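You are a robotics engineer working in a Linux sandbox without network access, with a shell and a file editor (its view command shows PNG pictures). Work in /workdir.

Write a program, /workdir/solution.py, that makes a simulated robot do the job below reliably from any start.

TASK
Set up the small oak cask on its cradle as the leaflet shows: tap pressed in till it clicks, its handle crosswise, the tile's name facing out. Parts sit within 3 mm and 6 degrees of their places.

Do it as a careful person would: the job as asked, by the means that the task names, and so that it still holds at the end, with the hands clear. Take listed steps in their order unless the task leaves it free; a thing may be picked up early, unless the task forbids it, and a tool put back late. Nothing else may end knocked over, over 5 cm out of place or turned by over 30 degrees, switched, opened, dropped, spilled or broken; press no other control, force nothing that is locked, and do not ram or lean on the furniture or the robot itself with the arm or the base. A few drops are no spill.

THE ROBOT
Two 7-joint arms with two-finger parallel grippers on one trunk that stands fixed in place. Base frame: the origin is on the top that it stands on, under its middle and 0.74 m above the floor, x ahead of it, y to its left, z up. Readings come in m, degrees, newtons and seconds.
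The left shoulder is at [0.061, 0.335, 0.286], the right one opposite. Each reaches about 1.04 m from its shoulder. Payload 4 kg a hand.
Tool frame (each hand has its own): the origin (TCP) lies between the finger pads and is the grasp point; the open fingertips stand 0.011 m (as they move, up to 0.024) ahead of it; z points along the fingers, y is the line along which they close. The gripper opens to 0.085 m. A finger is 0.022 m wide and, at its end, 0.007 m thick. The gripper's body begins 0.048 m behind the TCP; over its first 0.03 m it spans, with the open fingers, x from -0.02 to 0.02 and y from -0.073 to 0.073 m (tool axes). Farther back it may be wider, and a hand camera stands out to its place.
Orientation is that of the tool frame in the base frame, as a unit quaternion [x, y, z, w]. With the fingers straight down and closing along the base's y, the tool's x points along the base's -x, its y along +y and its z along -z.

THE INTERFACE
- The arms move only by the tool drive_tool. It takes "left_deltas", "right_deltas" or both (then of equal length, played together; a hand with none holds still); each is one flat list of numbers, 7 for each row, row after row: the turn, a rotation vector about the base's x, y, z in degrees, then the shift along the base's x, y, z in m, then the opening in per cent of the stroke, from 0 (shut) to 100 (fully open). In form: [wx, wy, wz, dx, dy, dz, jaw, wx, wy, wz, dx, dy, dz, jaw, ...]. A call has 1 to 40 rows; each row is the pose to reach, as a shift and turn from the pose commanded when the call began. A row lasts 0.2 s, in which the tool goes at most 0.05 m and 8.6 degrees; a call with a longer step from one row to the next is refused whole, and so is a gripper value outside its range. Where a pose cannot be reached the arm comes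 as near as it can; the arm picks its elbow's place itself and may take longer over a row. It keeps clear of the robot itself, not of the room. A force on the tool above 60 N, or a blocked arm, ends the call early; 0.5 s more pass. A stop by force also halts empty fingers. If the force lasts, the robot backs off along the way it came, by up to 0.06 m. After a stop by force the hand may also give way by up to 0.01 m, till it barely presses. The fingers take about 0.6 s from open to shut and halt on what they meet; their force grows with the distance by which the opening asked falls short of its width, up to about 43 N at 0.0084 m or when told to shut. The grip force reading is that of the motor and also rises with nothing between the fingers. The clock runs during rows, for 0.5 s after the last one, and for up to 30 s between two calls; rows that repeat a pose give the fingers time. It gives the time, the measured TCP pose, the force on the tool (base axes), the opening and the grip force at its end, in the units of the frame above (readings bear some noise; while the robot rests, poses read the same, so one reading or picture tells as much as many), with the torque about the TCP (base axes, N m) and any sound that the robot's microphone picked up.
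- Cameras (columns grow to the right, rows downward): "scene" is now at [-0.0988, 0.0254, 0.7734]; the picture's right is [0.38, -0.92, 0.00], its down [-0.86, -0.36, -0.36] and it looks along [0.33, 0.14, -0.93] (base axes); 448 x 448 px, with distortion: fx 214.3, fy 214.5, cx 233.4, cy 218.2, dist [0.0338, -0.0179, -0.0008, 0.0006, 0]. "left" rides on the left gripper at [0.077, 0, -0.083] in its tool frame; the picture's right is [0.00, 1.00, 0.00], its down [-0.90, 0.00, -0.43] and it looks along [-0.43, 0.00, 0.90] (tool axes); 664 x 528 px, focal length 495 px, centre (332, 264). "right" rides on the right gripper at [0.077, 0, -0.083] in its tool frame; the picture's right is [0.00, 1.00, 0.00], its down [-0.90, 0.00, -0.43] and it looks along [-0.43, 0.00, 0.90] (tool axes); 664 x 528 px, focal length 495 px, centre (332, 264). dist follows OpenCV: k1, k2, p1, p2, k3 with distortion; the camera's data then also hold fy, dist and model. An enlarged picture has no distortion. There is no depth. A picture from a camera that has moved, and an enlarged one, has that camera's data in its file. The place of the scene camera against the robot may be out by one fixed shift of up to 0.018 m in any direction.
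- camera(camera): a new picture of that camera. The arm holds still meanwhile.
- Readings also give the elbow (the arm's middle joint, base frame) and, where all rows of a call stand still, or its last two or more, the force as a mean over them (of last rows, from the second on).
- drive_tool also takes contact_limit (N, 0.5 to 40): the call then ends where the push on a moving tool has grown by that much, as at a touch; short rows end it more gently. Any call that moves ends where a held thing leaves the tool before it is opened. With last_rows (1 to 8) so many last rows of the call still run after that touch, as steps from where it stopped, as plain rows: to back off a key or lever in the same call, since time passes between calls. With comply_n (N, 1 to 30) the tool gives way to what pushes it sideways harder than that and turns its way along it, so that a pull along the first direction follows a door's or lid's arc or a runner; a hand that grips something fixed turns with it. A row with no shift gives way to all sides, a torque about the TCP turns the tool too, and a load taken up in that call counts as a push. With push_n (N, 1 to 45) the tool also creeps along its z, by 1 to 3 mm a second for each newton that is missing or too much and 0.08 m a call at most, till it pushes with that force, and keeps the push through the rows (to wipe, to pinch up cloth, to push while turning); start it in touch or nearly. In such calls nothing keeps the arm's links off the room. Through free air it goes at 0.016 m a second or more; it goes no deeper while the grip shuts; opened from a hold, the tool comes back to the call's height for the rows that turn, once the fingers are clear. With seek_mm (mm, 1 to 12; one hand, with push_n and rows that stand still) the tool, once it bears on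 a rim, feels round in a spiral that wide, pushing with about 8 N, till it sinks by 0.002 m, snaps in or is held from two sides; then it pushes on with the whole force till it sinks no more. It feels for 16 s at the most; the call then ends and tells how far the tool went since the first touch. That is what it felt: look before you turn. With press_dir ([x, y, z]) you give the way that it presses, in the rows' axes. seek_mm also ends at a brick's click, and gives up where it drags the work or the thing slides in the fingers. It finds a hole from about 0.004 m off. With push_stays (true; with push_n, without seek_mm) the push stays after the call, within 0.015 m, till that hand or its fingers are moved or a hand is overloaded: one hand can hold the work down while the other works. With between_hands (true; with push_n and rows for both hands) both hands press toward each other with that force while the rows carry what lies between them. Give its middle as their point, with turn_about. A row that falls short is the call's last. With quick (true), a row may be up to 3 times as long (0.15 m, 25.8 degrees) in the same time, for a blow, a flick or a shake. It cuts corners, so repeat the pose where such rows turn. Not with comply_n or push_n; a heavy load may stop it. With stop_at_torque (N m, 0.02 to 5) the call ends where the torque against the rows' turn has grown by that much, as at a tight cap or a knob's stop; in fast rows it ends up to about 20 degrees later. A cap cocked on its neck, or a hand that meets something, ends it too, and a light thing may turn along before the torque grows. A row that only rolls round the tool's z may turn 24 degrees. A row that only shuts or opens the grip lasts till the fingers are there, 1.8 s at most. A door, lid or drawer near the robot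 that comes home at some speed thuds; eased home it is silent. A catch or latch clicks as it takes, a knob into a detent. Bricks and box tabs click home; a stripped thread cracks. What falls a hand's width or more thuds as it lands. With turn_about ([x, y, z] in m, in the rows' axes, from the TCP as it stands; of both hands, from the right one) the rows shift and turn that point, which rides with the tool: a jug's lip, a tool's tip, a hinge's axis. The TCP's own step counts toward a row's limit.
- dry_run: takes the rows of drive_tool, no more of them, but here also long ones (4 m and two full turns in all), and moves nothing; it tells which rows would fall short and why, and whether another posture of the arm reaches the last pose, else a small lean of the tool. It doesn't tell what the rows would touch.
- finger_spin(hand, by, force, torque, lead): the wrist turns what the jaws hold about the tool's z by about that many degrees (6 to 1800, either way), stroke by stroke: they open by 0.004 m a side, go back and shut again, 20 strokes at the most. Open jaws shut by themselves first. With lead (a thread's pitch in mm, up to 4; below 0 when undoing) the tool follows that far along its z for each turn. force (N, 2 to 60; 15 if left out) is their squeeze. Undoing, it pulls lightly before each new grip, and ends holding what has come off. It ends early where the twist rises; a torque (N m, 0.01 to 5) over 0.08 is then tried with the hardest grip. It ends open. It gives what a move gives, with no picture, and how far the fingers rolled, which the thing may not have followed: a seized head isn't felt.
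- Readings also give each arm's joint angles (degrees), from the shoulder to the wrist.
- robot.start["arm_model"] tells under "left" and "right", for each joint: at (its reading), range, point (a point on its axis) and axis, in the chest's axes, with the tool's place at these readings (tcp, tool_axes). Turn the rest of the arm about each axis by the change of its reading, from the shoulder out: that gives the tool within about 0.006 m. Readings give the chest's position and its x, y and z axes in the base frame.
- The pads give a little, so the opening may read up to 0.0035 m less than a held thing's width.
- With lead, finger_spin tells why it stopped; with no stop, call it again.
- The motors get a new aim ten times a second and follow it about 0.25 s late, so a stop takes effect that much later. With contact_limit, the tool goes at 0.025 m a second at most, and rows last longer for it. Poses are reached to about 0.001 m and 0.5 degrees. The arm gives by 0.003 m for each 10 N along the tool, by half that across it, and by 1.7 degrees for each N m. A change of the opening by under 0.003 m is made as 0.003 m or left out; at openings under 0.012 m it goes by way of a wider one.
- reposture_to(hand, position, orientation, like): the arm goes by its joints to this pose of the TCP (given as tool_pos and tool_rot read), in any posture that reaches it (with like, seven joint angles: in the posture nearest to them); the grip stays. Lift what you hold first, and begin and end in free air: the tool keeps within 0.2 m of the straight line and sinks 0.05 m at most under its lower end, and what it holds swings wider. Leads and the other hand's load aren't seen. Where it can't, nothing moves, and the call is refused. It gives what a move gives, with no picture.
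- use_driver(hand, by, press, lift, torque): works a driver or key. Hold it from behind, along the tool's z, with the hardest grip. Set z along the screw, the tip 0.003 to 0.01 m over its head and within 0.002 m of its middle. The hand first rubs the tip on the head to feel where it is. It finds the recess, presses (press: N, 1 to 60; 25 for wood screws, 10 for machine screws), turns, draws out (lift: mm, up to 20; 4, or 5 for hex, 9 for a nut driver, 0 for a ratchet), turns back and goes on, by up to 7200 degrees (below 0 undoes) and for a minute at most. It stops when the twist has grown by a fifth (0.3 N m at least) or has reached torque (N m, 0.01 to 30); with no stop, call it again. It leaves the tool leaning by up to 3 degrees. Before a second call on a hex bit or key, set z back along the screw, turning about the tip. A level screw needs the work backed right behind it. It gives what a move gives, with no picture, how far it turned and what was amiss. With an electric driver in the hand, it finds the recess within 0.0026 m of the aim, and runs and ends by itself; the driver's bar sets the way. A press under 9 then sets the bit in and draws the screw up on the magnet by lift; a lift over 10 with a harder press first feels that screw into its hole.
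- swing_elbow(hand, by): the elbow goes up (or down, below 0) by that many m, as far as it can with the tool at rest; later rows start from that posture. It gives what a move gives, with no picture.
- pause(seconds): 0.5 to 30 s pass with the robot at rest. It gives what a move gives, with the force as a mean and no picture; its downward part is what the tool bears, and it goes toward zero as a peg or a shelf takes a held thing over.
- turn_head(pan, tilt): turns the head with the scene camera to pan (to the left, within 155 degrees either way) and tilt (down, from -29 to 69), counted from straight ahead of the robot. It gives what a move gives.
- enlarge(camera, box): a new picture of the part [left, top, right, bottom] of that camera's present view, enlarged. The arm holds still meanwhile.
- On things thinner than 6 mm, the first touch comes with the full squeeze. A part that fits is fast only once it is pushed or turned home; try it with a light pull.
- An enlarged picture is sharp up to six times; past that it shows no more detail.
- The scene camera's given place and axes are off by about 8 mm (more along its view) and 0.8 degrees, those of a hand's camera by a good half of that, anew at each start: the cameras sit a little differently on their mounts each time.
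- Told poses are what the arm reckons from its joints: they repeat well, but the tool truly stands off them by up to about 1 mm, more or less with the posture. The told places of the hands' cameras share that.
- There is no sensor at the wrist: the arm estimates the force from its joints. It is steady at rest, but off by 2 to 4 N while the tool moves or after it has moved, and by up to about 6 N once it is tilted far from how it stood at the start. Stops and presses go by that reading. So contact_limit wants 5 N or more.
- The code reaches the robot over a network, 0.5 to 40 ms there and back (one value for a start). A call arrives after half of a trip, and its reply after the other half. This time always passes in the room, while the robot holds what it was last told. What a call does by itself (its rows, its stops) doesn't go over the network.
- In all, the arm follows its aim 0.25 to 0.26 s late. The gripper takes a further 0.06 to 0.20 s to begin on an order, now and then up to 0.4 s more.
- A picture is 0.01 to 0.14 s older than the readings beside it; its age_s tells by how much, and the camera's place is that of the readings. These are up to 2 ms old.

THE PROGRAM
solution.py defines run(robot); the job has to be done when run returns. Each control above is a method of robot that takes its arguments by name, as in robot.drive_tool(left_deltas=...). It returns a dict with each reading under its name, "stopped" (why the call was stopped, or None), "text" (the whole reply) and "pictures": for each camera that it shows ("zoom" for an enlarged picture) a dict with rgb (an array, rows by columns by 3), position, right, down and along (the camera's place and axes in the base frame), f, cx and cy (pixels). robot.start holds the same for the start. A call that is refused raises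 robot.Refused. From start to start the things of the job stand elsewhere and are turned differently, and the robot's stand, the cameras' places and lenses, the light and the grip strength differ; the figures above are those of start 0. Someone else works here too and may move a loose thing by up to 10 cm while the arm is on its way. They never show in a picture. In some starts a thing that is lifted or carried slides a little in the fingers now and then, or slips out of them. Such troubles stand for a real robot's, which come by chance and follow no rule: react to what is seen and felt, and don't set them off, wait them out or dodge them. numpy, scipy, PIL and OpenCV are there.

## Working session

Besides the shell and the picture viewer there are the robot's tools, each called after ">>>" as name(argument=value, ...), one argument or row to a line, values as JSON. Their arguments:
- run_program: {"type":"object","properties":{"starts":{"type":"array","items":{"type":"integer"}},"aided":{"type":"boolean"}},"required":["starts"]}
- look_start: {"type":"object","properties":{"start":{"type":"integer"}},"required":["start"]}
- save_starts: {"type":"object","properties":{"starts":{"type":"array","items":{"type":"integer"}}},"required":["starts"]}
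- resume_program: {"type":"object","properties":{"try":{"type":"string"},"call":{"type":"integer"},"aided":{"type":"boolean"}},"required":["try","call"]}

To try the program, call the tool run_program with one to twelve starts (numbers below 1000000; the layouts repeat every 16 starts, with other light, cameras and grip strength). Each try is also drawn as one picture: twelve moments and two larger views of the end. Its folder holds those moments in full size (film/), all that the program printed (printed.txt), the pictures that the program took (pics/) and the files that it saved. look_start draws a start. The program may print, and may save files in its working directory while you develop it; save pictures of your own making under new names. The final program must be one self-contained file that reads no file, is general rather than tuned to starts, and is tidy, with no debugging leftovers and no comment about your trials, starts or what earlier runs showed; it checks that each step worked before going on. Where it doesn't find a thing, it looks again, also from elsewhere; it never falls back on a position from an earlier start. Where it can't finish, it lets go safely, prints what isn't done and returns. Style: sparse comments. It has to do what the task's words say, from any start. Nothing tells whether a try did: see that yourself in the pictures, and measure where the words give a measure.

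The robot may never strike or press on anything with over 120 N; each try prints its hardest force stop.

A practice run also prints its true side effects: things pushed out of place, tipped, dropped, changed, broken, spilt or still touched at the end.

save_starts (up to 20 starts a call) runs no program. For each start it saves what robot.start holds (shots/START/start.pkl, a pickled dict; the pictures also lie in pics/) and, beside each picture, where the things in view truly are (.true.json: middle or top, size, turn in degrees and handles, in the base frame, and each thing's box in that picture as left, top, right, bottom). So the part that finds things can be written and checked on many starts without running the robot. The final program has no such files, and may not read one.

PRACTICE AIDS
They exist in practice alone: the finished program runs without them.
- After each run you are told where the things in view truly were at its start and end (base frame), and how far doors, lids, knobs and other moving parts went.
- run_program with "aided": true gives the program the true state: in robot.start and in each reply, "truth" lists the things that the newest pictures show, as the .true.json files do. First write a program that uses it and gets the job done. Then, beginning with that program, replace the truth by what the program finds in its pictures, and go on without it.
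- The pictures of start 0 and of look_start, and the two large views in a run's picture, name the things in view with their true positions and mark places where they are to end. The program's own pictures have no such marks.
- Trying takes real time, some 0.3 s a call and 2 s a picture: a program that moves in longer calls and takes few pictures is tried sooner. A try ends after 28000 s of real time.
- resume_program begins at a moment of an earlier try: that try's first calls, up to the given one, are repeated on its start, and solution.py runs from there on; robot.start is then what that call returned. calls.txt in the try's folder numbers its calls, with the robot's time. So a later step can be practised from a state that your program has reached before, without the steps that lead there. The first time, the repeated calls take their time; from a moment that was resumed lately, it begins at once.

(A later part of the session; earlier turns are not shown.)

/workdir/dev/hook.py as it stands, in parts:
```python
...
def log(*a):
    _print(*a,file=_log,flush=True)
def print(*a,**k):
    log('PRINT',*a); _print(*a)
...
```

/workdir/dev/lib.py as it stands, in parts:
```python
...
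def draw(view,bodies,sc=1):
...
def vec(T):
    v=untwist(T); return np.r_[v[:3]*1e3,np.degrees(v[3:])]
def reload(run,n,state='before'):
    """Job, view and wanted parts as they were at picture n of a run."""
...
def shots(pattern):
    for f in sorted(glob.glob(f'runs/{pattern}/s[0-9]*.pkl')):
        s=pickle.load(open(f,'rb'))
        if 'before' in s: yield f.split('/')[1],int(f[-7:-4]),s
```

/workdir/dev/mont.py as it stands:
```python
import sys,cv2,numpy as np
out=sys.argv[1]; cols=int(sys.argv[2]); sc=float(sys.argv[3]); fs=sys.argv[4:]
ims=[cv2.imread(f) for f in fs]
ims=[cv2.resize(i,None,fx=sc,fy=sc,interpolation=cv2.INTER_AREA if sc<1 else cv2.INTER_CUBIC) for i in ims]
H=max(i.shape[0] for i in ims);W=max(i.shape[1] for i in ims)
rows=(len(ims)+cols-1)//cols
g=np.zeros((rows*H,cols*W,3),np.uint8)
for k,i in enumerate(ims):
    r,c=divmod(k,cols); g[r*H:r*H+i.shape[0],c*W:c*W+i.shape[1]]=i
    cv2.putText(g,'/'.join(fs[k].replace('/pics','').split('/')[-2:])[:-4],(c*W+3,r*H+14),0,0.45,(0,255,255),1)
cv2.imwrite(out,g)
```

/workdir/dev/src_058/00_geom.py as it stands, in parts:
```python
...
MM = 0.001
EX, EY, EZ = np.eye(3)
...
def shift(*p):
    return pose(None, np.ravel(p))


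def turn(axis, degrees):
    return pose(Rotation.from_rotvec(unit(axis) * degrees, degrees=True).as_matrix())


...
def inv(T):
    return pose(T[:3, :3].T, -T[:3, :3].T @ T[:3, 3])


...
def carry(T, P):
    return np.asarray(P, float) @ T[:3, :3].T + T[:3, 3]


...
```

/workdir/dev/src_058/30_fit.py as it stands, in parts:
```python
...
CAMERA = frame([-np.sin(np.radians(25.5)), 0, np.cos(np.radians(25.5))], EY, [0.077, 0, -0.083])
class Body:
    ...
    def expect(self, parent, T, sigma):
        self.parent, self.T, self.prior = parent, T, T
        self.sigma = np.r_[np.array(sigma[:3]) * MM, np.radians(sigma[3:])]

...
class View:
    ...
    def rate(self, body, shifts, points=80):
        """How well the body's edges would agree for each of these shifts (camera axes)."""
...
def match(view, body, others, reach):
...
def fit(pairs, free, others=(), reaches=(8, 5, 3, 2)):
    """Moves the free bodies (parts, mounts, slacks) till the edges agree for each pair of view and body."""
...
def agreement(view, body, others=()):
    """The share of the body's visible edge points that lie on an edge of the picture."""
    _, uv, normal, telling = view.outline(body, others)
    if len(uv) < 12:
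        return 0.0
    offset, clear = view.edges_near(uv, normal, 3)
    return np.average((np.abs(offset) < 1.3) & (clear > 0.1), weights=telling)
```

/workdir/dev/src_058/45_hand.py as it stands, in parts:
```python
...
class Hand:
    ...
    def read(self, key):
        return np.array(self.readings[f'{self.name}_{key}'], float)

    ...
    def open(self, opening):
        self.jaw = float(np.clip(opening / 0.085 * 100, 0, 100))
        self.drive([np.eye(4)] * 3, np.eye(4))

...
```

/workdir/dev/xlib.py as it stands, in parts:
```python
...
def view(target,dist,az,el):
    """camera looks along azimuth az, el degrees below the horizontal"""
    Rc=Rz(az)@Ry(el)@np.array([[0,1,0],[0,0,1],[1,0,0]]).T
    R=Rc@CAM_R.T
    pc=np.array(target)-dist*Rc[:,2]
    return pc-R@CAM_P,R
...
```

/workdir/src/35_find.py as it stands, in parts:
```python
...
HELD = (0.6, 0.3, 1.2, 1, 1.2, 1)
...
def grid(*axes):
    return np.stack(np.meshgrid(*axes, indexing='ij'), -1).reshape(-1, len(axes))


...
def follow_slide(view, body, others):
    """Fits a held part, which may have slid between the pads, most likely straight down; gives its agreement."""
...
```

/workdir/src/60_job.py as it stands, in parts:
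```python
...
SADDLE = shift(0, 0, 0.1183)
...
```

View /workdir/dev/m.png

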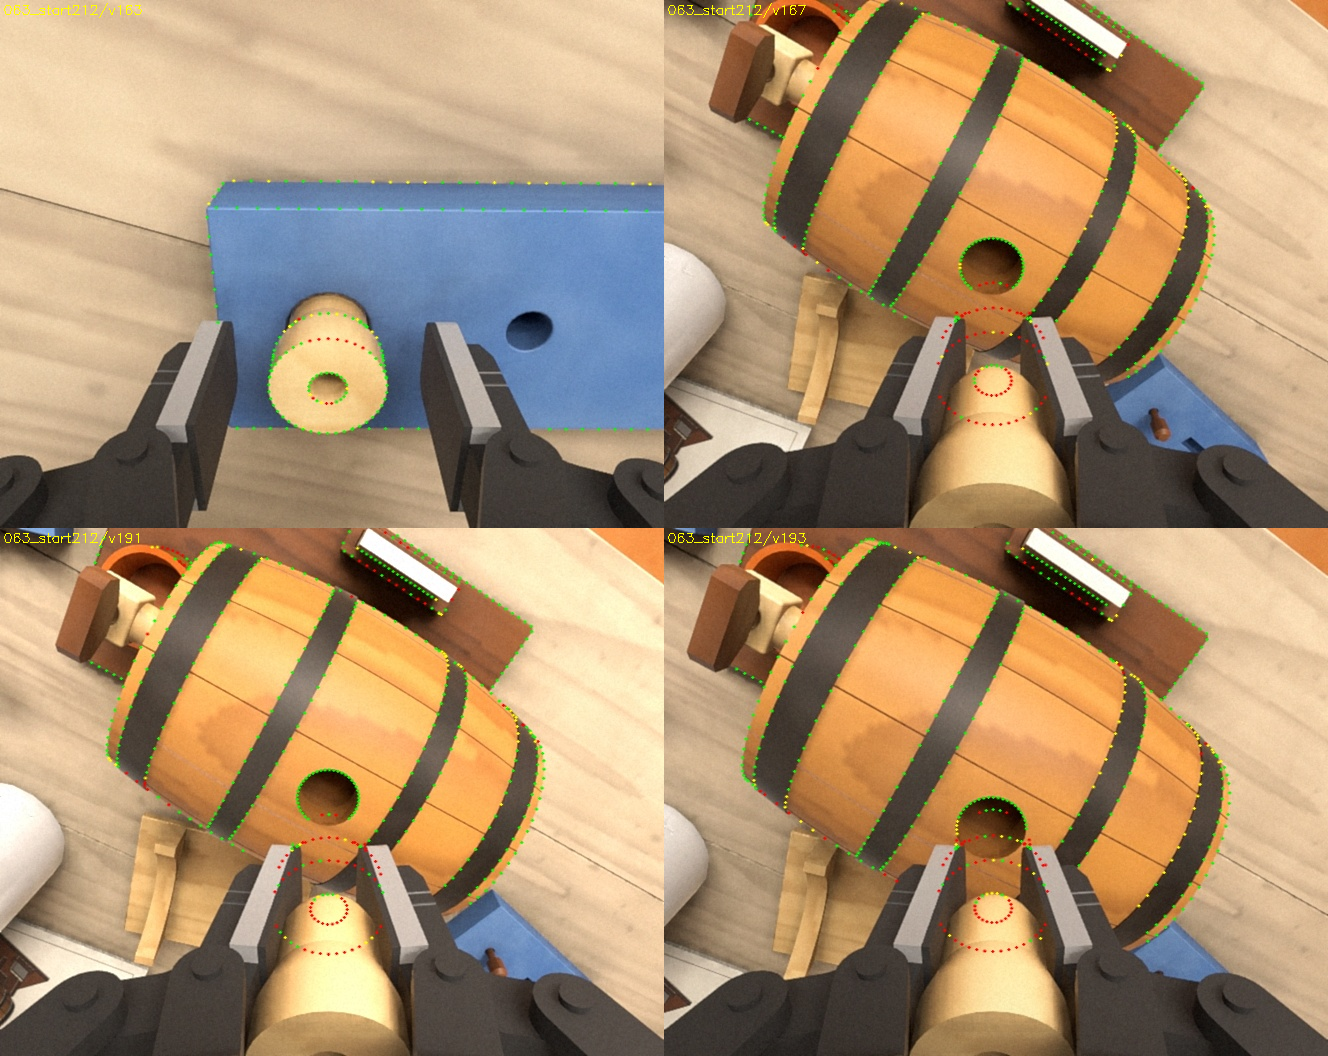

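```bash
cd /workdir && cat dev/lib.py; cat src/30_fit.py; sed -n 1,30p dev/t52.py
```

```text
import pickle,glob,json,os,sys,time
exec(''.join(open(f).read() for f in sorted(glob.glob('src/*.py'))))
np.set_printoptions(precision=2,suppress=True,linewidth=200)
NAMES=dict(cradle='cask cradle',cask='small oak cask',tap='wooden tap',handle='tap handle',bung='cask bung',peg='vent peg',tile='name tile',cup='drip cup',tap_holder='tap holder',tile_holder='tile holder')
def truthpose(name,t):
    x,y,z=t['centre']; yaw=t['yaw']
    if name=='cradle': return flat(x,y,yaw-90)@shift(-0.0203,-0.0325,0)
    if name=='cask': return flat(x,y,yaw-180,z)
    if name=='tap': return flat(x,y,yaw+90,0.0365)@shift(-0.0285,0,0)
    if name.endswith('holder'): return flat(x,y,yaw)
    return flat(x,y,yaw,t['foot_top_z'][0])
SH=dict(cradle=cradle_shape(),cask=cask_shape(),tap=tap_shape(),handle=handle_shape(),bung=bung_shape(),peg=peg_shape(),tile=tile_shape(),cup=cup_shape(),tap_holder=holder_shape(210),tile_holder=holder_shape(150))
def load(run):
    out=[]
    for f in sorted(glob.glob(f'runs/{run}/p[0-9]*.pkl')):
        p=pickle.load(open(f,'rb'))
        if p['rgb'].ndim<3: p['rgb']=cv2.imdecode(p['rgb'],cv2.IMREAD_UNCHANGED)
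        out.append(p)
    return out
def draw(view,bodies,sc=1):
    im=cv2.resize(view.rgb,None,fx=sc,fy=sc,interpolation=cv2.INTER_CUBIC)[...,::-1].copy()
    for b in bodies:
        P,uv,n,_=view.outline(b,[o for o in bodies])
        if len(uv)==0: continue
        off,cl=view.edges_near(uv,n,3)
        for q,o,c in zip(uv,off,cl):
            col=(0,255,0) if abs(o)<0.7 and c>0.1 else (0,255,255) if abs(o)<1.3 and c>.1 else (0,0,255)
            cv2.circle(im,tuple(np.round(((q+0.5)*sc-0.5)*16).astype(int)),16,col,-1,cv2.LINE_AA,4)
    return im
def sheet(ims,cols,out='dev/m.png'):
    H=max(i.shape[0] for i in ims);W=max(i.shape[1] for i in ims); rows=(len(ims)+cols-1)//cols
    g=np.zeros((rows*H,cols*W,3),np.uint8)
    for k,i in enumerate(ims):
        r,c=divmod(k,cols); g[r*H:r*H+i.shape[0],c*W:c*W+i.shape[1]]=i
    cv2.imwrite(out,g)
def vec(T):
    v=untwist(T); return np.r_[v[:3]*1e3,np.degrees(v[3:])]
def reload(run,n,state='before'):
    """Job, view and wanted parts as they were at picture n of a run."""
    p=pickle.load(open(f'runs/{run}/p{n:03d}.pkl','rb')); s=pickle.load(open(f'runs/{run}/s{n:03d}.pkl','rb'))
    p['rgb']=cv2.imdecode(p['rgb'],cv2.IMREAD_UNCHANGED)
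    class R: pass
    r=R(); r.start=pickle.load(open('shots/0/start.pkl','rb')); j=Job(r); by={q.name:q for q in (*j.parts,j.left,j.right)}
    for h in (j.left,j.right):
        T,h.bias=s['told'][h.name]
        j.readings[h.name+'_tool_pos']=T[:3,3]; j.readings[h.name+'_tool_rot']=Rotation.from_matrix(T[:3,:3]).as_quat()
    h=by[p['hand']]; j.readings[h.name+'_grip_width']=p['width']; h.mount.T=s['mount']
    for q in j.parts:
        if q.name not in s[state]: continue
        d=s[state][q.name]
        for k in('T','prior','sigma'): setattr(q,k,d[k])
        q.parent=d['parent'] and by[d['parent']]
    v=View(p,h)
    if state=='after': v.slack.T=s['slack']
    return j,v,[by[w] for w in s['wanted']]
def shots(pattern):
    for f in sorted(glob.glob(f'runs/{pattern}/s[0-9]*.pkl')):
        s=pickle.load(open(f,'rb'))
        if 'before' in s: yield f.split('/')[1],int(f[-7:-4]),s


# ---------------------------------------------------------------- fitting shapes to pictures

CAMERA = frame([-np.sin(np.radians(25.5)), 0, np.cos(np.radians(25.5))], EY, [0.077, 0, -0.083])


class Body:
    """Something with a pose to be found: T is the estimate, drawn toward prior by sigma (mm, degrees).

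    All three count in the frame of its parent: another body, a hand, or None for the base.
    """

    def __init__(self, shape, T, sigma=(1,) * 6, parent=None):
        self.shape = shape
        self.expect(parent, T, sigma)

    def expect(self, parent, T, sigma):
        self.parent, self.T, self.prior = parent, T, T
        self.sigma = np.r_[np.array(sigma[:3]) * MM, np.radians(sigma[3:])]

    @property
    def place(self):
        return self.parent.place @ self.T if self.parent else self.T

    @property
    def chain(self):
        return [*self.parent.chain, self] if isinstance(self.parent, Body) else [self]


class View:
    """One picture with its camera; mount is the camera's error on its mount, slack the arm's at this pose."""

    def __init__(self, picture, hand):
        self.rgb = np.ascontiguousarray(picture['rgb'][..., :3])
        self.soft = cv2.GaussianBlur(self.rgb.astype(np.float32), (0, 0), 0.7)
        self.f, self.centre = picture['f'], np.array([picture['cx'], picture['cy']]) - 0.5
        axes = np.column_stack([picture[k] for k in ('right', 'down', 'along')])
        self.told = pose(Rotation.from_matrix(axes).as_matrix(), picture['position'])
        self.hand, self.mount = hand, hand.mount
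        self.slack = Body(None, np.eye(4), (0.6, 0.6, 0.6, 0.12, 0.12, 0.12))
        self.fingers = Body(fingers(hand.width), np.eye(4), parent=hand)

    @property
    def tool(self):
        return self.told @ self.slack.T @ inv(CAMERA)

    @property
    def camera(self):
        return self.told @ self.slack.T @ self.mount.T

    def seen(self, body):
        """The body's pose in the camera's frame."""
        if body.parent is self.hand:
            return inv(self.camera) @ self.tool @ body.T
        return inv(self.camera) @ body.place

    def pixels(self, Q):
        return self.f * Q[..., :2] / np.maximum(Q[..., 2:], 1e-3) + self.centre

    def project(self, P):
        return self.pixels(carry(inv(self.camera), P))

    def inside(self, uv, border=3):
        return ((uv > border) & (uv < np.array(self.rgb.shape[1::-1]) - 1 - border)).all(-1)

    def outline(self, body, others=(), whole=False):
        """The body's visible edge points: in its frame, in the picture, their normals there, and how much each tells.

        All tell alike, but on a held part as much as they move when that slides, and less where they crowd together.
        """
        M = self.seen(body)
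        P, D = body.shape.edges(inv(M)[:3, 3])
        Q = carry(M, P)
        keep = (whole | self.inside(self.pixels(Q))) & (Q[:, 2] > 0.03)
        for other in {body} if whole and body.parent is not self.hand else {body, self.fingers, *others}:
            back = inv(self.seen(other))
            keep[keep] = ~other.shape.hides(back[:3, 3], carry(back, Q[keep]))
        P, Q, D = P[keep], Q[keep], D[keep] @ M[:3, :3].T
        uv = self.pixels(Q)
        along = self.pixels(Q + 1e-4 * D) - uv
        spread = np.linalg.norm(along, axis=1) * Q[:, 2] / (1e-4 * self.f)
        P, Q, uv, along, spread = (values[spread > 0.2] for values in (P, Q, uv, along, spread))
        normal = unit(along) @ [[0, 1], [-1, 0]]
        if body.parent is not self.hand:
            return P, uv, normal, np.ones(len(P))
        g = np.c_[normal, -(normal * Q[:, :2]).sum(1) / Q[:, 2]] @ CAMERA[:3, :3].T
        return P, uv, normal, (np.hypot(g[:, 0], g[:, 2]) + 0.1) * spread

    def profiles(self, uv, normal, steps):
        """Colours across each edge point."""
        grid = uv[:, None] + steps[:, None] * normal[:, None]
        side = 1.3 * normal[:, None, ::-1] * [1, -1]
        maps = [(grid + k * side).astype(np.float32) for k in (-1, 0, 1)]
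        return sum(cv2.remap(self.soft, m, None, cv2.INTER_LINEAR, borderMode=cv2.BORDER_REPLICATE) for m in maps) / 3

    @cached_property
    def warmth(self):
        """How much redder than the bench each pixel is."""
        ratio = np.log((self.soft[..., 0] + 4) / (self.soft[..., 2] + 4))
        pale = ratio[(ratio > -0.15) & (ratio < 0.55) & (self.soft[..., 1] > 0.5 * np.median(self.soft[..., 1]))]
        return cv2.blur(ratio - (np.median(pale) if pale.size else 0.25), (3, 3))

    @cached_property
    def ridges(self):
        """For eight directions, how clear an edge passes near each pixel."""
        gx, gy = (cv2.Sobel(np.sqrt(self.soft), cv2.CV_32F, *d, scale=1 / 8) for d in ((1, 0), (0, 1)))
        a, b = (gx * gx - gy * gy).sum(2), 2 * (gx * gy).sum(2)
        size = np.hypot(a, b) + 1e-9
        clear = size / (size + 0.2 ** 2)
        turns = np.arange(8) * np.pi / 4
        maps = [(clear * np.maximum((a * np.cos(t) + b * np.sin(t)) / size, 0) ** 2).astype(np.float32) for t in turns]
        return np.array([cv2.GaussianBlur(cv2.dilate(m, np.ones((5, 5))), (0, 0), 1.5) for m in maps])

    def sample(self, image, uv, *layer):
        u, v = np.moveaxis(np.clip(np.rint(uv).astype(int), 0, np.array(self.rgb.shape[1::-1]) - 1), -1, 0)
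        return image[(*layer, v, u)]

    def rate(self, body, shifts, points=80):
        """How well the body's edges would agree for each of these shifts (camera axes)."""
        M = self.seen(body)
        P, _, normal, telling = self.outline(body, whole=True)
        if len(P) < 12:
            return np.zeros(len(shifts))
        total = telling.cumsum()
        some = np.searchsorted(total, (np.arange(points) + 0.5) / points * total[-1])
        layer = np.rint(np.arctan2(normal[some, 1], normal[some, 0]) * 8 / np.pi).astype(int) % 8
        uv = self.pixels(carry(M, P[some]) + shifts[:, None])
        return np.where(self.inside(uv), self.sample(self.ridges, uv, layer), 0.25).mean(1)

    def edges_near(self, uv, normal, reach):
        """For each point, the offset of the likeliest edge within reach (pixels) and how clear it is, 0 to 1."""
        steps = np.arange(-2 * int(reach) - 3, 2 * int(reach) + 4) / 2
        colour = self.profiles(uv, normal, steps)
        slope = np.linalg.norm(colour[:, 2:] - colour[:, :-2], axis=2)
        before, here, after = slope[:, :-2], slope[:, 1:-1], slope[:, 2:]
        score = np.sqrt(here) * ((here >= before) & (here > after)) * np.exp(-(steps[2:-2] / reach) ** 2)
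        at = np.arange(len(uv)), score.argmax(1)
        bend = np.minimum(before[at] - 2 * here[at] + after[at], -1e-6)
        offset = steps[2:-2][at[1]] + np.clip(0.25 * (before[at] - after[at]) / bend, -0.25, 0.25)
        contrast = here[at] * np.sqrt(110 / (colour[:, 2:-2][at].mean(1) + 10))
        return offset, np.clip((contrast - 4) / 12, 0, 1) * (score[at] > 0)


def crowded(uv, normal):
    """Points with another edge of the model close beside them."""
    pairs = cKDTree(uv).query_pairs(5.0, output_type='ndarray')
    i, j = pairs.T
    across = np.abs(((uv[j] - uv[i]) * normal[i]).sum(1))
    close = (across > 1.0) & (across < 3.5) & (np.abs((normal[i] * normal[j]).sum(1)) > 0.9)
    return np.isin(np.arange(len(uv)), pairs[close])


def match(view, body, others, reach):
    P, uv, normal, _ = view.outline(body, others)
    if len(P) < 6:
        return None
    offset, clear = view.edges_near(uv, normal, reach)
    weight = clear * np.where(crowded(uv, normal), 0.15, 1)
    return P, uv + offset[:, None] * normal, normal, weight * min(1, 120 / max(weight.sum(), 1))


def linearise(view, body, P, target, normal):
    """Errors of matched points in pixels, and their slopes for a motion of the body and of the camera."""
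    M = view.seen(body)
    Q = carry(M, P)
    error = ((target - view.pixels(Q)) * normal).sum(1)
    g = view.f / Q[:, 2:] * np.c_[normal, -(normal * Q[:, :2]).sum(1) / Q[:, 2]]
    own = g @ M[:3, :3]
    return error, np.c_[own, np.cross(P, own)], -np.c_[g, np.cross(Q, g)]


def fit(pairs, free, others=(), reaches=(8, 5, 3, 2)):
    """Moves the free bodies (parts, mounts, slacks) till the edges agree for each pair of view and body."""
    column = {body: slice(6 * i, 6 * i + 6) for i, body in enumerate(free)}
    size = 6 * len(column)
    for reach in reaches:
        found = [(view, body, match(view, body, others, reach)) for view, body in pairs]
        for scale in (0.6 * reach, 0.35 * reach, 0.25 * reach):
            H, b = np.zeros((size, size)), np.zeros(size)
            for body, c in column.items():
                root = np.kron(np.eye(2), body.T[:3, :3]) / body.sigma[:, None]
                H[c, c] += root.T @ root
                b[c] += root.T @ root @ untwist(inv(body.T) @ body.prior)
            for view, body, matched in found:
                if matched is None:
                    continue
                error, by_body, by_camera = linearise(view, body, *matched[:3])
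                weight = matched[3] / (1 + (error / scale) ** 2) ** 2
                J = np.zeros((len(error), size))
                slopes = {link: by_body @ adjoint(inv(body.place) @ link.place) for link in body.chain}
                slopes.update({view.mount: by_camera, view.slack: by_camera * (body.parent is not view.hand)})
                for what in slopes.keys() & column.keys():
                    J[:, column[what]] = slopes[what]
                H += J.T @ (J * weight[:, None])
                b += J.T @ (weight * error)
            step = np.linalg.solve(H, b)
            for body, c in column.items():
                body.T = body.T @ twist(step[c])


def agreement(view, body, others=()):
    """The share of the body's visible edge points that lie on an edge of the picture."""
    _, uv, normal, telling = view.outline(body, others)
    if len(uv) < 12:
        return 0.0
    offset, clear = view.edges_near(uv, normal, 3)
    return np.average((np.abs(offset) < 1.3) & (clear > 0.1), weights=telling)
exec(open('dev/lib.py').read())
from multiprocessing import Pool
REC=[]
def lock_on(view, body, others):
    def settle(T, reaches):
        body.T = T
        fit([(view, body)], [body], others, reaches)
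        return agreement(view, body, others), body.T
    expected = body.T
    best = settle(expected, (8, 5, 3)); n0=len(view.outline(body,others)[0])
    d0=apart(expected,best[1])
    if best[0] < 0.8:
        body.T = expected
        steps = np.arange(-0.012, 0.012, 0.003 * max(view.seen(body)[2, 3], 0.1))
        shifts = grid(steps, steps, [0])
        starts = [shift(shifts[view.rate(body, shifts).argmax()] @ view.seen(body)[:3, :3])]
        starts += [turn(axis, degrees) for axis in np.eye(3)[body.sigma[3:] > 0.1] for degrees in (-8, 8)]
        score, T = max((settle(expected @ start, (5, 3, 3)) for start in starts), key=itemgetter(0))
        if score > best[0] + 0.12:
            body.T=T
            if score>0.4: REC.append(f'JUMP {body.name} {best[0]:.2f}->{score:.2f} n {n0}->{len(view.outline(body,others)[0])} first {d0[0]*1e3:.1f} to {vec(inv(expected)@T).round(1)}')
            best = score, T
        elif n0<40 and d0[0]>0.002 and best[0]>0.4: REC.append(f'drift {body.name} {best[0]:.2f} n {n0} {vec(inv(expected)@best[1]).round(1)}')
    body.T = best[1]
    return best[0]
def one(a):
    run,n=a; REC.clear()
    j,v,w=reload(run,n); j.study(v,*w)
    return [f'{run} {n} {r}' for r in REC]
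if __name__=='__main__':
```

```bash
cd /workdir && cat > dev/t57.py <<'E'
exec(open('dev/lib.py').read())
j,v,w=reload('063_start212',167); b=j.bung; exp=b.T; print(vec(exp))
res=[]
shifts=grid(np.arange(-25,25,0.6),[0],np.arange(-40,22,0.6))*MM
for tilt in range(-60,61,4):
    b.T=turn(EY,tilt)@exp
    r=v.rate(b,shifts@CAMERA[:3,:3]); T=shift(shifts[r.argmax()])@b.T
    b.expect(v.hand,T,HELD); fit([(v,b)],[b],j.parts,(4,3,2))
    res.append((agreement(v,b,j.parts),r.max(),tilt,b.T))
for a,r,t,T in sorted(res,key=lambda x:-x[0])[:6]: print(round(a,2),round(r,2),t,vec(T@inv(exp)),carry(T,[[0,0,0],[0,0,.034]]).ravel()*1e3)
b.T=max(res,key=lambda x:x[0])[3]
cv2.imwrite('dev/m.png',draw(v,[b],1.5))
E
python3 dev/t57.py; cat runs/063_start212/calls.txt | sed -n 163,168p | cut -c1-900; ls runs/063_start212/film
```

```text
[  -1.26   -0.07   42.55 -127.01  126.96   -0.42]
0.77 0.54 0 [ -0.98  -0.01 -36.76  -0.2    1.75   0.  ] [ -0.94   0.06   5.81  -1.69   0.01 -28.18]
0.68 0.57 4 [ -2.57   0.04 -35.3   -0.18   2.7    0.  ] [ -1.83   0.1    7.26  -3.14   0.05 -26.71]
0.45 0.61 40 [-25.34   0.41  -8.05   0.3   40.65  -0.11] [  1.43   0.1   25.05 -20.5    0.35  -0.93]
0.41 0.56 16 [-15.63  -0.19 -22.3   -0.03  16.35   0.  ] [ -4.87  -0.25  18.89 -14.16  -0.2  -13.82]
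0.39 0.54 12 [-21.12   0.06 -18.1   -0.01  12.52   0.  ] [-13.13  -0.01  23.71 -20.22   0.05  -9.54]
0.38 0.58 -24 [ 23.42  -0.08  17.93  -0.08 -23.83  -0.02] [ 5.07 -0.09 56.34 19.07 -0.08 25.36]
163 339.8 s camera
164 341.4 s drive_tool
165 343.6 s drive_tool
166 349.3 s drive_tool
167 349.3 s camera
168 351.3 s drive_tool
00_0s.png
01_35s.png
02_58s.png
03_88s.png
04_112s.png
05_146s.png
06_174s.png
07_224s.png
08_279s.png
09_349s.png
10_410s.png
11_496s.png
```

View /workdir/dev/m.png

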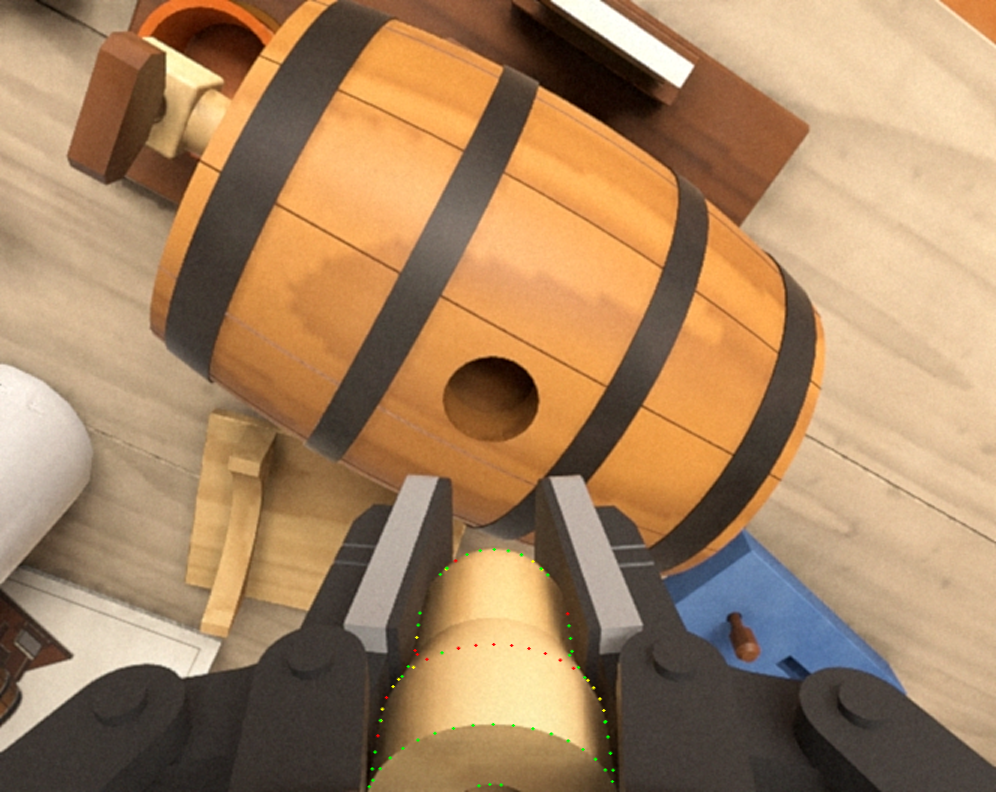

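```bash
cd /workdir && cat > dev/t58.py <<'E'
exec(open('dev/lib.py').read())
rows=[]
for run,n,s in shots('0[456]*'):
    d=s['after'].get('cask')
    if d and d['parent']=='cradle' and abs(d['sigma'][2]-0.002)<1e-6 and abs(d['sigma'][0]-0.001)<1e-6:
        rows.append((run,n,vec(inv(SADDLE)@d['T'])))
A=np.array([r[2] for r in rows]); print(len(A))
print(np.percentile(A,[0,2,10,50,90,98,100],axis=0))
for r in rows:
    if abs(r[2][2])>1.5 or abs(r[2][0])>1.2 or abs(r[2][1])>5: print(*r)
E
python3 dev/t58.py; for s in 205 209 211 213; do echo; echo $s; grep -n -B14 -A3 "TROUBLE" runs/063_start$s/log.txt | head -34 | cut -c1-190; done
```

```text
83
[[  -0.54   -7.35   -2.52   -1.91 -137.68   -0.12]
 [  -0.49   -6.31   -2.37   -1.83  -98.48   -0.07]
 [  -0.42   -3.52   -1.4    -1.02  -44.02    0.02]
 [   0.01   -1.38   -0.67   -0.32   -0.05    0.28]
 [   0.25   -0.68    0.09   -0.06    0.37    0.46]
 [   0.53    0.15    0.91    0.14   22.69    2.12]
 [   0.65    0.24    0.95    0.18   25.77    2.8 ]]
053_start184 225 [ -0.09  -6.08  -0.27  -1.63 -22.1    0.59]
056_start5 140 [ -0.44  -5.4   -0.63  -1.25 -21.77   0.24]
056_start5 154 [-0.5  -5.47 -0.09 -1.32 -1.4  -0.12]
060_start2 108 [ 0.13 -6.71 -0.72 -1.91  0.12  0.45]
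060_start2 117 [ 0.11 -7.35 -0.82 -1.89  0.17  0.41]
063_start204 76 [ 0.11 -1.34 -1.88 -0.02 -0.33  0.38]
063_start208 77 [-0.32 -3.59 -2.   -1.05  0.26 -0.04]
063_start208 100 [ 0.33 -2.19 -2.26 -0.61 -0.22  0.43]
063_start208 123 [ 0.3  -2.05 -2.52 -0.61 -0.1   0.35]
063_start208 146 [ 0.31 -1.86 -2.41 -0.56 -0.15  0.35]
063_start208 169 [ 0.21 -2.67 -2.35 -0.87  0.04  0.22]
063_start212 77 [-0.01 -3.09 -1.85 -0.64 -0.21  0.26]
063_start215 76 [ 0.49 -0.08 -1.76  0.11 -0.16  0.46]

205
36-      cradle 0.77 moved [-0.67  0.27  0.01  0.   -0.02 -0.05] 
37-      tile 0.79 moved [ 1.26 -0.12  0.13 -0.13  0.09 -0.14] inhand [ 9.98  0.11 37.91]
38-  30 drive r [373.3 120.8  70.5] F [-0.1, -1.5, -0.5] [-1.1, 0.9, -1.4] w 8.0 g 53.5 J [59 55 -1 65  9 73 26]   
39-31 see r slack [ 0.01 -0.25  0.21  0.04  0.03  0.03]
40-      cradle 0.58 moved [-0.28 -1.33  0.   -0.    0.    0.2 ] 
41-      tile 0.79 moved [ 0.14 -0.05  0.68  0.02 -0.57 -0.1 ] inhand [10.25  0.09 37.69]
42-  32 drive r [373.7 119.8  65.1] F [-0.1, -1.4, -0.6] [1.4, -1.6, -1.8] w 8.0 g 53.1 J [59 55 -1 65  9 73 27]   
43-  33 drive r [373.7 120.4  56.4] F [-0.2, -1.4, -0.5] [0.6, 0.8, -2.2] w 8.0 g 54.0 J [59 57 -1 64  9 73 27]   
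44-  34 drive r [373.6 120.3  54.8] F [-0.2, -1.3, -0.4] [-1.0, -1.7, 3.1] w 8.0 g 54.1 J [59 57 -1 65  9 72 26]   
45-  35 drive r [373.5 120.3  54.8] F [-0.1, -1.5, -0.5] [-0.8, -0.8, -0.9] w 21.6 g 0.0 J [59 57 -1 65  9 73 26]   
46-  36 drive r [373.8 132.   93.8] F [-0.2, -1.4, -0.4] [0.0, 0.4, -1.1] w 21.6 g 0.0 J [59 55 -1 60  9 79 27]   
47-37 see r slack [ 0.   -0.34  0.39 -0.   -0.02 -0.02]
48-      cradle 0.68 moved [-0.09  0.15  0.    0.01 -0.01 -0.16] 
49-      tile 0.98 moved [ 1.18  0.07  0.68 -0.33 -0.6  -0.15] seat [ 1.89 -0.04  2.48 -0.11 -0.62 -0.24]
50:!! TROUBLE in fit_part the tile does not sit right
51-PRINT Trying again: the tile does not sit right.
52-== recover  37
53-  38 drive r [350.7  91.  290. ] F [-0.1, -1.4, -0.5] [1.2, -1.4, -1.7] w 21.6 g 0.0 J [ 59  40  -3  54   9 100  29]   

209
57-  41 drive r [376.5 -94.6  78.3] F [-0.3, -1.0, -0.7] [0.8, -1.2, 1.7] w 21.6 g 0.1 J [ 36  31   0 114   0  35  27]   
58-42 see r slack [0.01 0.   0.02 0.02 0.01 0.  ]
59-      cup 0.95 moved [-0.06  0.29  0.   -0.    0.   -0.  ] 
60-  43 drive r [376.7 -94.1  63.6] F [-0.4, -1.0, -0.8] [-1.0, -0.3, -0.2] w 76.0 g 0.1 J [ 37  33   0 115   0  32  26]   
61-  44 drive r [376.4 -94.6  28.3] F [-0.3, -1.1, -0.8] [-0.5, -0.9, 1.4] w 76.0 g 0.0 J [ 37  38   0 116   0  26  26]   
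62-45 see r slack [-0.01 -0.08  0.15  0.03  0.    0.  ]
63-      cup 0.93 moved [ 0.2  -0.19  0.   -0.    0.   -0.  ] 
64-  46 drive r [376.5 -94.5  28.7] F [-0.3, -1.0, -0.8] [-1.2, -0.7, 0.6] w 53.6 g 47.9 J [ 37  37   0 116   0  26  26]   
65-  47 drive r [376.9 -93.7  53.4] F [-0.3, -1.0, -0.8] [-0.1, -0.8, -2.9] w 53.6 g 47.3 J [ 37  34   0 115   0  30  26]   
66-== set_in cup 47
67-  48 drive r [334.6 286.7  74.6] F [-0.4, -1.1, -0.8] [0.6, -1.5, 0.0] w 53.6 g 46.8 J [66 63  0 44  0 73 -6]   
68-49 see r slack [ 0.01 -0.12  0.23  0.01  0.01  0.  ]
69-      cradle 0.73 moved [-0.25  0.01  0.    0.    0.    0.16] 
70-      cup 0.29 moved [-0.61 -0.74 -0.1  -0.09  0.4   0.13] inhand [-0.89 -0.24 29.04]
71:!! TROUBLE in set_in the cup is not where it was expected
72:!! TROUBLE in fit_part the cup is not where it was expected
73-PRINT Trying again: the cup is not where it was expected.
74-== recover  49
75-  50 drive r [293.5 196.  290.1] F [-0.4, -1.0, -0.8] [-1.1, -0.7, -1.8] w 53.6 g 46.7 J [65 38 -1 54  0 87 -6]   

211
46-  36 drive r [421.8 170.4  53.1] F [-1.4, 0.5, 0.7] [0.2, 0.1, 0.9] w 21.6 g 0.1 J [ 50  56 -10  64  10  60  30]   
47-  37 drive r [421.7 170.   93.7] F [-1.3, 0.6, 0.7] [0.8, 0.4, 0.3] w 21.6 g 0.1 J [ 50  54 -10  62  10  65  30]   
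48-38 see r slack [-0.    0.04 -0.06 -0.04 -0.02 -0.01]
49-      cradle 0.84 moved [ 0.02  0.19 -0.    0.01 -0.   -0.07] 
50-      tile 1.00 moved [ 1.23  0.08  0.97 -0.09 -0.58  0.09] seat [ 1.59  0.65  0.94 -0.07 -0.64  0.08]
51-== fit_part cup 38
52-== take cup 38
53-== plan cup 38
54-   plan: side 59.0 60.0 lean 0.0 roll 0.0
55-  39 drive r [397.1 136.5 290.2] F [-1.4, 0.6, 0.7] [-0.1, -0.4, -0.3] w 21.6 g 0.1 J [ 49  40 -12  53   8  88  31]   
56-  40 repos r [ 338.9 -105.8  290.1] F [-1.4, 0.6, 0.6] [0.3, -0.1, 0.0] w 21.6 g 0.1 J [ 38   8  -1 101   0  71  20]   
57-  41 drive r [ 339.1 -104.5   78.2] F [-1.4, 0.6, 0.7] [1.7, -0.7, 0.1] w 21.6 g 0.0 J [ 39  28   0 121   0  31  20]   
58-42 see r slack [0. 0. 0. 0. 0. 0.]
59-      cup 0.05 moved [0. 0. 0. 0. 0. 0.] 
60:!! TROUBLE in take the cup is not where it was expected
61:!! TROUBLE in fit_part the cup is not where it was expected
62-PRINT Trying again: the cup is not where it was expected.
63-== recover  42
64-  43 drive r [ 339.  -104.3  290.2] F [-1.4, 0.6, 0.7] [1.8, 0.7, -0.1] w 21.6 g 0.0 J [ 37   8  -2 100   0  71  20]   

213
90-61 see r slack [-0.06 -0.    0.01 -0.   -0.01 -0.05]
91-      cask 0.75 moved [ 0.25 -0.12 -0.16 -0.01  0.   -0.21] 
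92-  62 drive r [113.7  42.2 122.8] F [0.9, 1.8, -0.1] [-2.7, 2.0, 0.1] w 24.0 g 0.1 J [ 21  76  -6 136 -85  80 120]   
93-63 see r slack [ 0.03  0.    0.03 -0.    0.03  0.05]
94-      cask 0.76 moved [ 0.69 -0.25  0.09  0.01 -0.   -0.  ] 
95-  64 drive r [116.5  64.9 123.5] F [0.7, 1.7, -0.2] [-3.5, -0.8, 1.0] w 24.0 g 0.1 J [ 23  75  -9 134 -88  80 118]   
96-65 see r slack [ 0.02  0.   -0.06  0.   -0.01 -0.02]
97-      cask 0.72 moved [-1.37  0.83  0.05 -0.    0.    0.24] 
98-  66 drive r [116.8  65.  123.4] F [0.8, 1.7, -0.2] [-1.7, 2.1, 0.7] w 10.0 g 51.6 J [ 23  75  -9 134 -88  80 118]   
99-== carry_cask  66
100-  67 drive r [117.4  97.6 205.1] F [0.8, 1.8, 0.0] [-2.1, 2.0, -6.4] w 9.7 g 51.4 J [ 30  42 -11 137 -95  67  78]   
101-  68 drive r [119.8 122.8 277.2] F [0.8, 1.9, -0.2] [-1.6, 2.3, 0.9] w 0.0 g 40.8 J [ 34  24 -13 127 -84  60  40] STOP stopped in row 5 (right hand): the held thing left the tool; the co
102-  69 drive r [119.9 122.9 277. ] F [0.9, 1.8, -0.2] [-2.4, 1.4, 0.4] w 24.0 g 0.1 J [ 34  24 -13 127 -84  60  40]   
103-  70 drive r [119.6 100.3 297. ] F [1.0, 2.1, -0.3] [-1.7, 2.8, -0.4] w 24.0 g 0.1 J [ 32  19 -12 129 -80  64  36]   
104:!! TROUBLE in carry_cask the right hand was stopped on its way
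105:!! TROUBLE in seat_cask the right hand was stopped on its way
106-PRINT Trying again: the right hand was stopped on its way.
107-== recover  70
108-  71 repos l [359.4 640.4 299.6] F [-0.3, -0.4, 0.4] [-1.7, 2.9, -0.5] w 85.3 g 0.0 J [-44  18   3  87  -1  76  17]   
```

```bash
cd /workdir && cat > dev/t59.py <<'E'
import re,glob,collections,numpy as np
S=collections.defaultdict(list)
for f in sorted(glob.glob('runs/0[56]*/log.txt')):
    n=0
    for l in open(f):
        m=re.match(r'(\d+) see',l)
        if m: n=int(m[1])
        m=re.match(r'\s+([a-z ]+) (\d\.\d\d) moved .*?\] ?(inhand|seat|)',l)
        if m: S[m[1],m[3]].append((float(m[2]),f.split('/')[1],n))
for k,v in sorted(S.items()):
    v.sort(); a=np.array([x[0] for x in v])
    print(k,len(v),np.percentile(a,[1,5,25,50]).round(2),[f'{x[0]} {x[1][:3]}/{x[1][9:]}:{x[2]}' for x in v[:6]])
E
python3 dev/t59.py; python3 dev/mont.py dev/m.png 2 1 runs/063_start209/v045.jpg runs/063_start209/v049.jpg
```

```text
('bung', 'inhand') 68 [0.25 0.3  0.75 0.79] ['0.24 063/212:167', '0.26 063/212:173', '0.27 063/212:179', '0.29 063/212:185', '0.32 063/212:191', '0.36 063/212:193']
('bung', 'seat') 288 [0.81 0.83 0.88 0.91] ['0.8 051/183:225', '0.8 063/215:218', '0.81 058/203:218', '0.81 063/204:216', '0.81 063/205:229', '0.82 051/177:218']
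('cask', '') 275 [0.08 0.13 0.7  0.77] ['0.07 050/14:80', '0.07 057/15:77', '0.08 061/12:78', '0.08 062/14:70', '0.1 050/14:74', '0.1 050/14:78']
('cask', 'inhand') 94 [0.79 0.85 0.92 0.93] ['0.42 060/2:89', '0.82 059/200:116', '0.82 059/200:118', '0.83 062/14:87', '0.84 051/182:90', '0.85 053/184:246']
('cask', 'seat') 862 [0.   0.36 0.81 0.9 ] ['0.0 051/178:99', '0.0 051/185:100', '0.0 051/185:104', '0.0 051/185:133', '0.0 051/191:131', '0.0 058/193:119']
('cradle', '') 1182 [0.53 0.62 0.76 0.85] ['0.0 051/184:196', '0.0 051/184:198', '0.0 051/186:199', '0.0 057/15:84', '0.0 058/203:164', '0.23 060/2:70']
('cup', '') 81 [0.04 0.07 0.93 0.94] ['0.02 051/183:42', '0.04 051/190:41', '0.05 051/190:45', '0.05 063/211:42', '0.07 051/183:46', '0.09 063/211:47']
('cup', 'inhand') 73 [0.31 0.66 0.91 0.93] ['0.29 063/209:49', '0.32 051/190:56', '0.33 063/209:55', '0.44 051/190:58', '0.81 058/192:50', '0.81 063/208:51']
('cup', 'seat') 68 [0.88 0.89 0.92 0.93] ['0.88 051/190:226', '0.88 058/202:218', '0.88 058/203:55', '0.89 051/179:56', '0.9 051/185:56', '0.9 051/186:55']
('handle', 'inhand') 67 [0.67 0.71 0.84 0.89] ['0.61 051/179:129', '0.7 058/202:131', '0.7 063/205:140', '0.71 063/214:130', '0.72 063/214:132', '0.74 063/211:141']
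('handle', 'seat') 164 [0.74 0.78 0.86 0.93] ['0.66 051/190:154', '0.73 051/191:137', '0.74 051/184:137', '0.74 058/198:141', '0.76 058/203:218', '0.76 063/212:141']
('tap', 'inhand') 84 [0.61 0.64 0.71 0.75] ['0.6 051/177:97', '0.61 051/190:104', '0.61 051/190:106', '0.63 051/176:98', '0.64 063/213:122', '0.65 051/183:106']
('tap', 'seat') 311 [0.48 0.72 0.79 0.83] ['0.1 051/182:189', '0.12 058/201:106', '0.42 058/201:113', '0.46 058/201:113', '0.65 051/176:83', '0.65 058/195:121']
('tap holder', '') 198 [0.51 0.6  0.9  0.98] ['0.48 058/192:82', '0.49 063/204:123', '0.51 051/185:127', '0.53 058/198:129', '0.53 063/212:129', '0.55 051/176:83']
('tile', 'inhand') 72 [0.53 0.76 0.8  0.9 ] ['0.52 058/203:29', '0.53 058/203:31', '0.73 063/204:31', '0.75 063/204:29', '0.76 063/215:29', '0.77 051/182:29']
('tile', 'seat') 179 [0.71 0.74 0.85 0.96] ['0.69 058/202:218', '0.71 051/179:19', '0.71 051/183:19', '0.71 051/190:18', '0.71 063/212:19', '0.72 063/214:219']
('tile holder', '') 172 [0.34 0.78 0.92 0.98] ['0.1 063/207:190', '0.23 051/191:192', '0.39 058/203:191', '0.63 063/207:187', '0.64 051/191:189', '0.7 058/202:26']
('vent peg', 'inhand') 64 [0.76 0.76 0.82 0.85] ['0.76 058/194:195', '0.76 063/212:226', '0.76 063/215:196', '0.76 063/215:198', '0.77 058/199:243', '0.77 063/213:220']
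('vent peg', 'seat') 160 [0.69 0.78 0.83 0.88] ['0.62 058/196:205', '0.68 051/177:189', '0.69 063/207:190', '0.7 058/203:188', '0.7 063/214:190', '0.72 063/212:241']
```

View /workdir/dev/m.png

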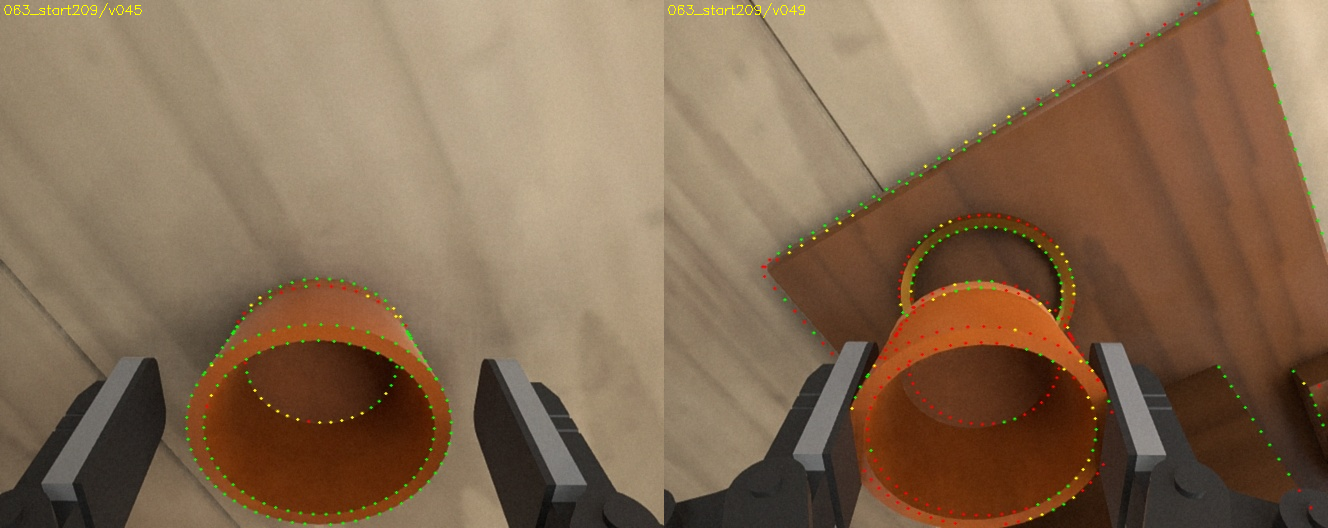

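```bash
cd /workdir && cat > dev/t60.py <<'E'
exec(open('dev/lib.py').read())
from multiprocessing import Pool
def wide(view, body, others):
    expected = body.T
    def settle(T):
        body.expect(view.hand, T, (1.5,1.5,2,3,3,3))
        fit([(view, body)], [body], others, (8, 5, 3, 2))
        return agreement(view, body, others), body.T
    out=[(*settle(shift(0,0,z*MM)@turn(EX,r)@expected),z,r) for z in range(-40,10,4) for r in (0,-6,6)]
    return sorted(out,key=itemgetter(0),reverse=True)[:3]
def one(a):
    run,n=a; j,v,w=reload(run,n); b=[p for p in w if p.held][0]; e=b.T
    t=time.time(); s0=follow_slide(v,b,j.parts); T0=b.T; b.T=e; t1=time.time()
    r=wide(v,b,j.parts)
    return f'{run} {n} {b.name} {s0:.2f} {vec(T0@inv(e)).round(1)} | '+' | '.join(f'{s:.2f} {vec(T@inv(e)).round(1)} {z} {q}' for s,T,z,q in r[:2])+f' {t1-t:.1f}s {time.time()-t1:.1f}s'
cases=[('063_start212',167),('063_start212',173),('063_start209',49),('063_start209',55),('051_start190',56),('051_start190',58),('058_start203',29),('058_start203',31),('051_start177',97),('051_start179',129),('051_start190',104),('063_start204',29)]
with Pool(6) as p: print('\n'.join(p.map(one,cases)))
E
python3 dev/t60.py; nproc
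```

```text
063_start212 167 bung 0.24 [-0.6 -0.   3.5 -0.1  0.1 -0. ] | 0.75 [ -1.   -0.  -36.8  -0.3   1.8   0. ] -36 0 | 0.59 [  0.5  -0.  -38.3  -0.1  -1.1  -0. ] -40 0 1.4s 2.9s
063_start212 173 bung 0.26 [-0.3  0.1  0.9  0.1 -1.7  0. ] | 0.79 [ -0.6   0.  -40.2  -0.2   1.8  -0. ] -40 0 | 0.48 [ -0.9  -0.  -39.9   4.    1.7   0.1] -40 6 1.3s 3.1s
063_start209 49 cup 0.29 [-0.7 -0.1  0.   0.3 -0.3 -0. ] | 0.88 [-0.  -0.1 -1.6  4.4 -0.1 -0. ] 0 6 | 0.87 [-0.  -0.1 -1.6  4.4 -0.1  0. ] -4 6 1.8s 4.4s
063_start209 55 cup 0.33 [ 0.1  0.  -0.2  0.6  0.   0. ] | 0.86 [ 0.6 -0.  -1.7  4.2  0.2 -0. ] 0 6 | 0.86 [ 0.6 -0.  -1.7  4.1  0.2  0. ] 0 0 1.9s 5.2s
051_start190 56 cup 0.32 [-1.8 -0.1  0.8 -0.3 -0.1 -0. ] | 0.94 [-0.5  0.1 -2.3 -5.8  0.   0. ] -4 0 | 0.94 [-0.5  0.1 -2.2 -5.9  0.  -0. ] -4 -6 1.9s 5.4s
051_start190 58 cup 0.40 [ 0.2 -0.4 -0.5 -1.1  1.5  0. ] | 0.94 [ 1.2  0.1 -3.  -5.6  0.  -0. ] -4 -6 | 0.94 [ 1.2  0.1 -3.  -5.6  0.   0. ] 0 -6 1.8s 5.7s
058_start203 29 tile 0.64 [ 0.1  0.2 -0.7  0.6 -0.3 -0.5] | 0.63 [ 0.7  0.2 -0.3  0.7 -1.7 -0.5] 4 0 | 0.58 [ 0.7  0.2 -0.9  0.7 -1.4 -0.5] 0 0 1.2s 3.0s
058_start203 31 tile 0.72 [ 0.3 -0.   0.1 -0.  -0.4  0. ] | 0.71 [ 0.7 -0.   0.7  0.  -1.7  0. ] 4 0 | 0.50 [ 0.9 -0.1 -0.4 -0.  -1.5  0. ] 0 0 1.2s 3.3s
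051_start177 97 tap 0.64 [ 0.1 -0.1 -0.4 -0.7 -0.   0. ] | 0.63 [-0.3  0.1 -0.3 -2.6  1.  -2.3] 0 -6 | 0.58 [ 0.1  0.2 -0.5 -0.5 -0.1  0.3] 0 0 1.7s 3.0s
051_start179 129 handle 0.64 [-0.2  0.   0.1 -0.   0.4 -0. ] | 0.63 [-0.  -0.   0.  -0.1  0.   0. ] 0 0 | 0.51 [ 0.   0.3 -0.3  3.8  0.4  2.1] 0 6 1.2s 1.7s
051_start190 104 tap 0.62 [ 0.4 -0.  -0.1 -0.1 -0.2  0.1] | 0.76 [-0.6 -0.5  2.2 -1.2  1.  -0.4] 4 0 | 0.61 [-0.5 -0.3  0.9 -1.2  1.  -0.8] 0 0 1.5s 2.1s
063_start204 29 tile 0.75 [-0.1 -0.   0.  -0.3 -0.6  0.1] | 0.88 [ 0.5 -0.3 -1.1 -0.3 -0.5  1. ] -4 0 | 0.86 [-0.1 -0.3 -0.1 -0.3 -0.3  0.9] 0 0 1.2s 1.7s
2
```

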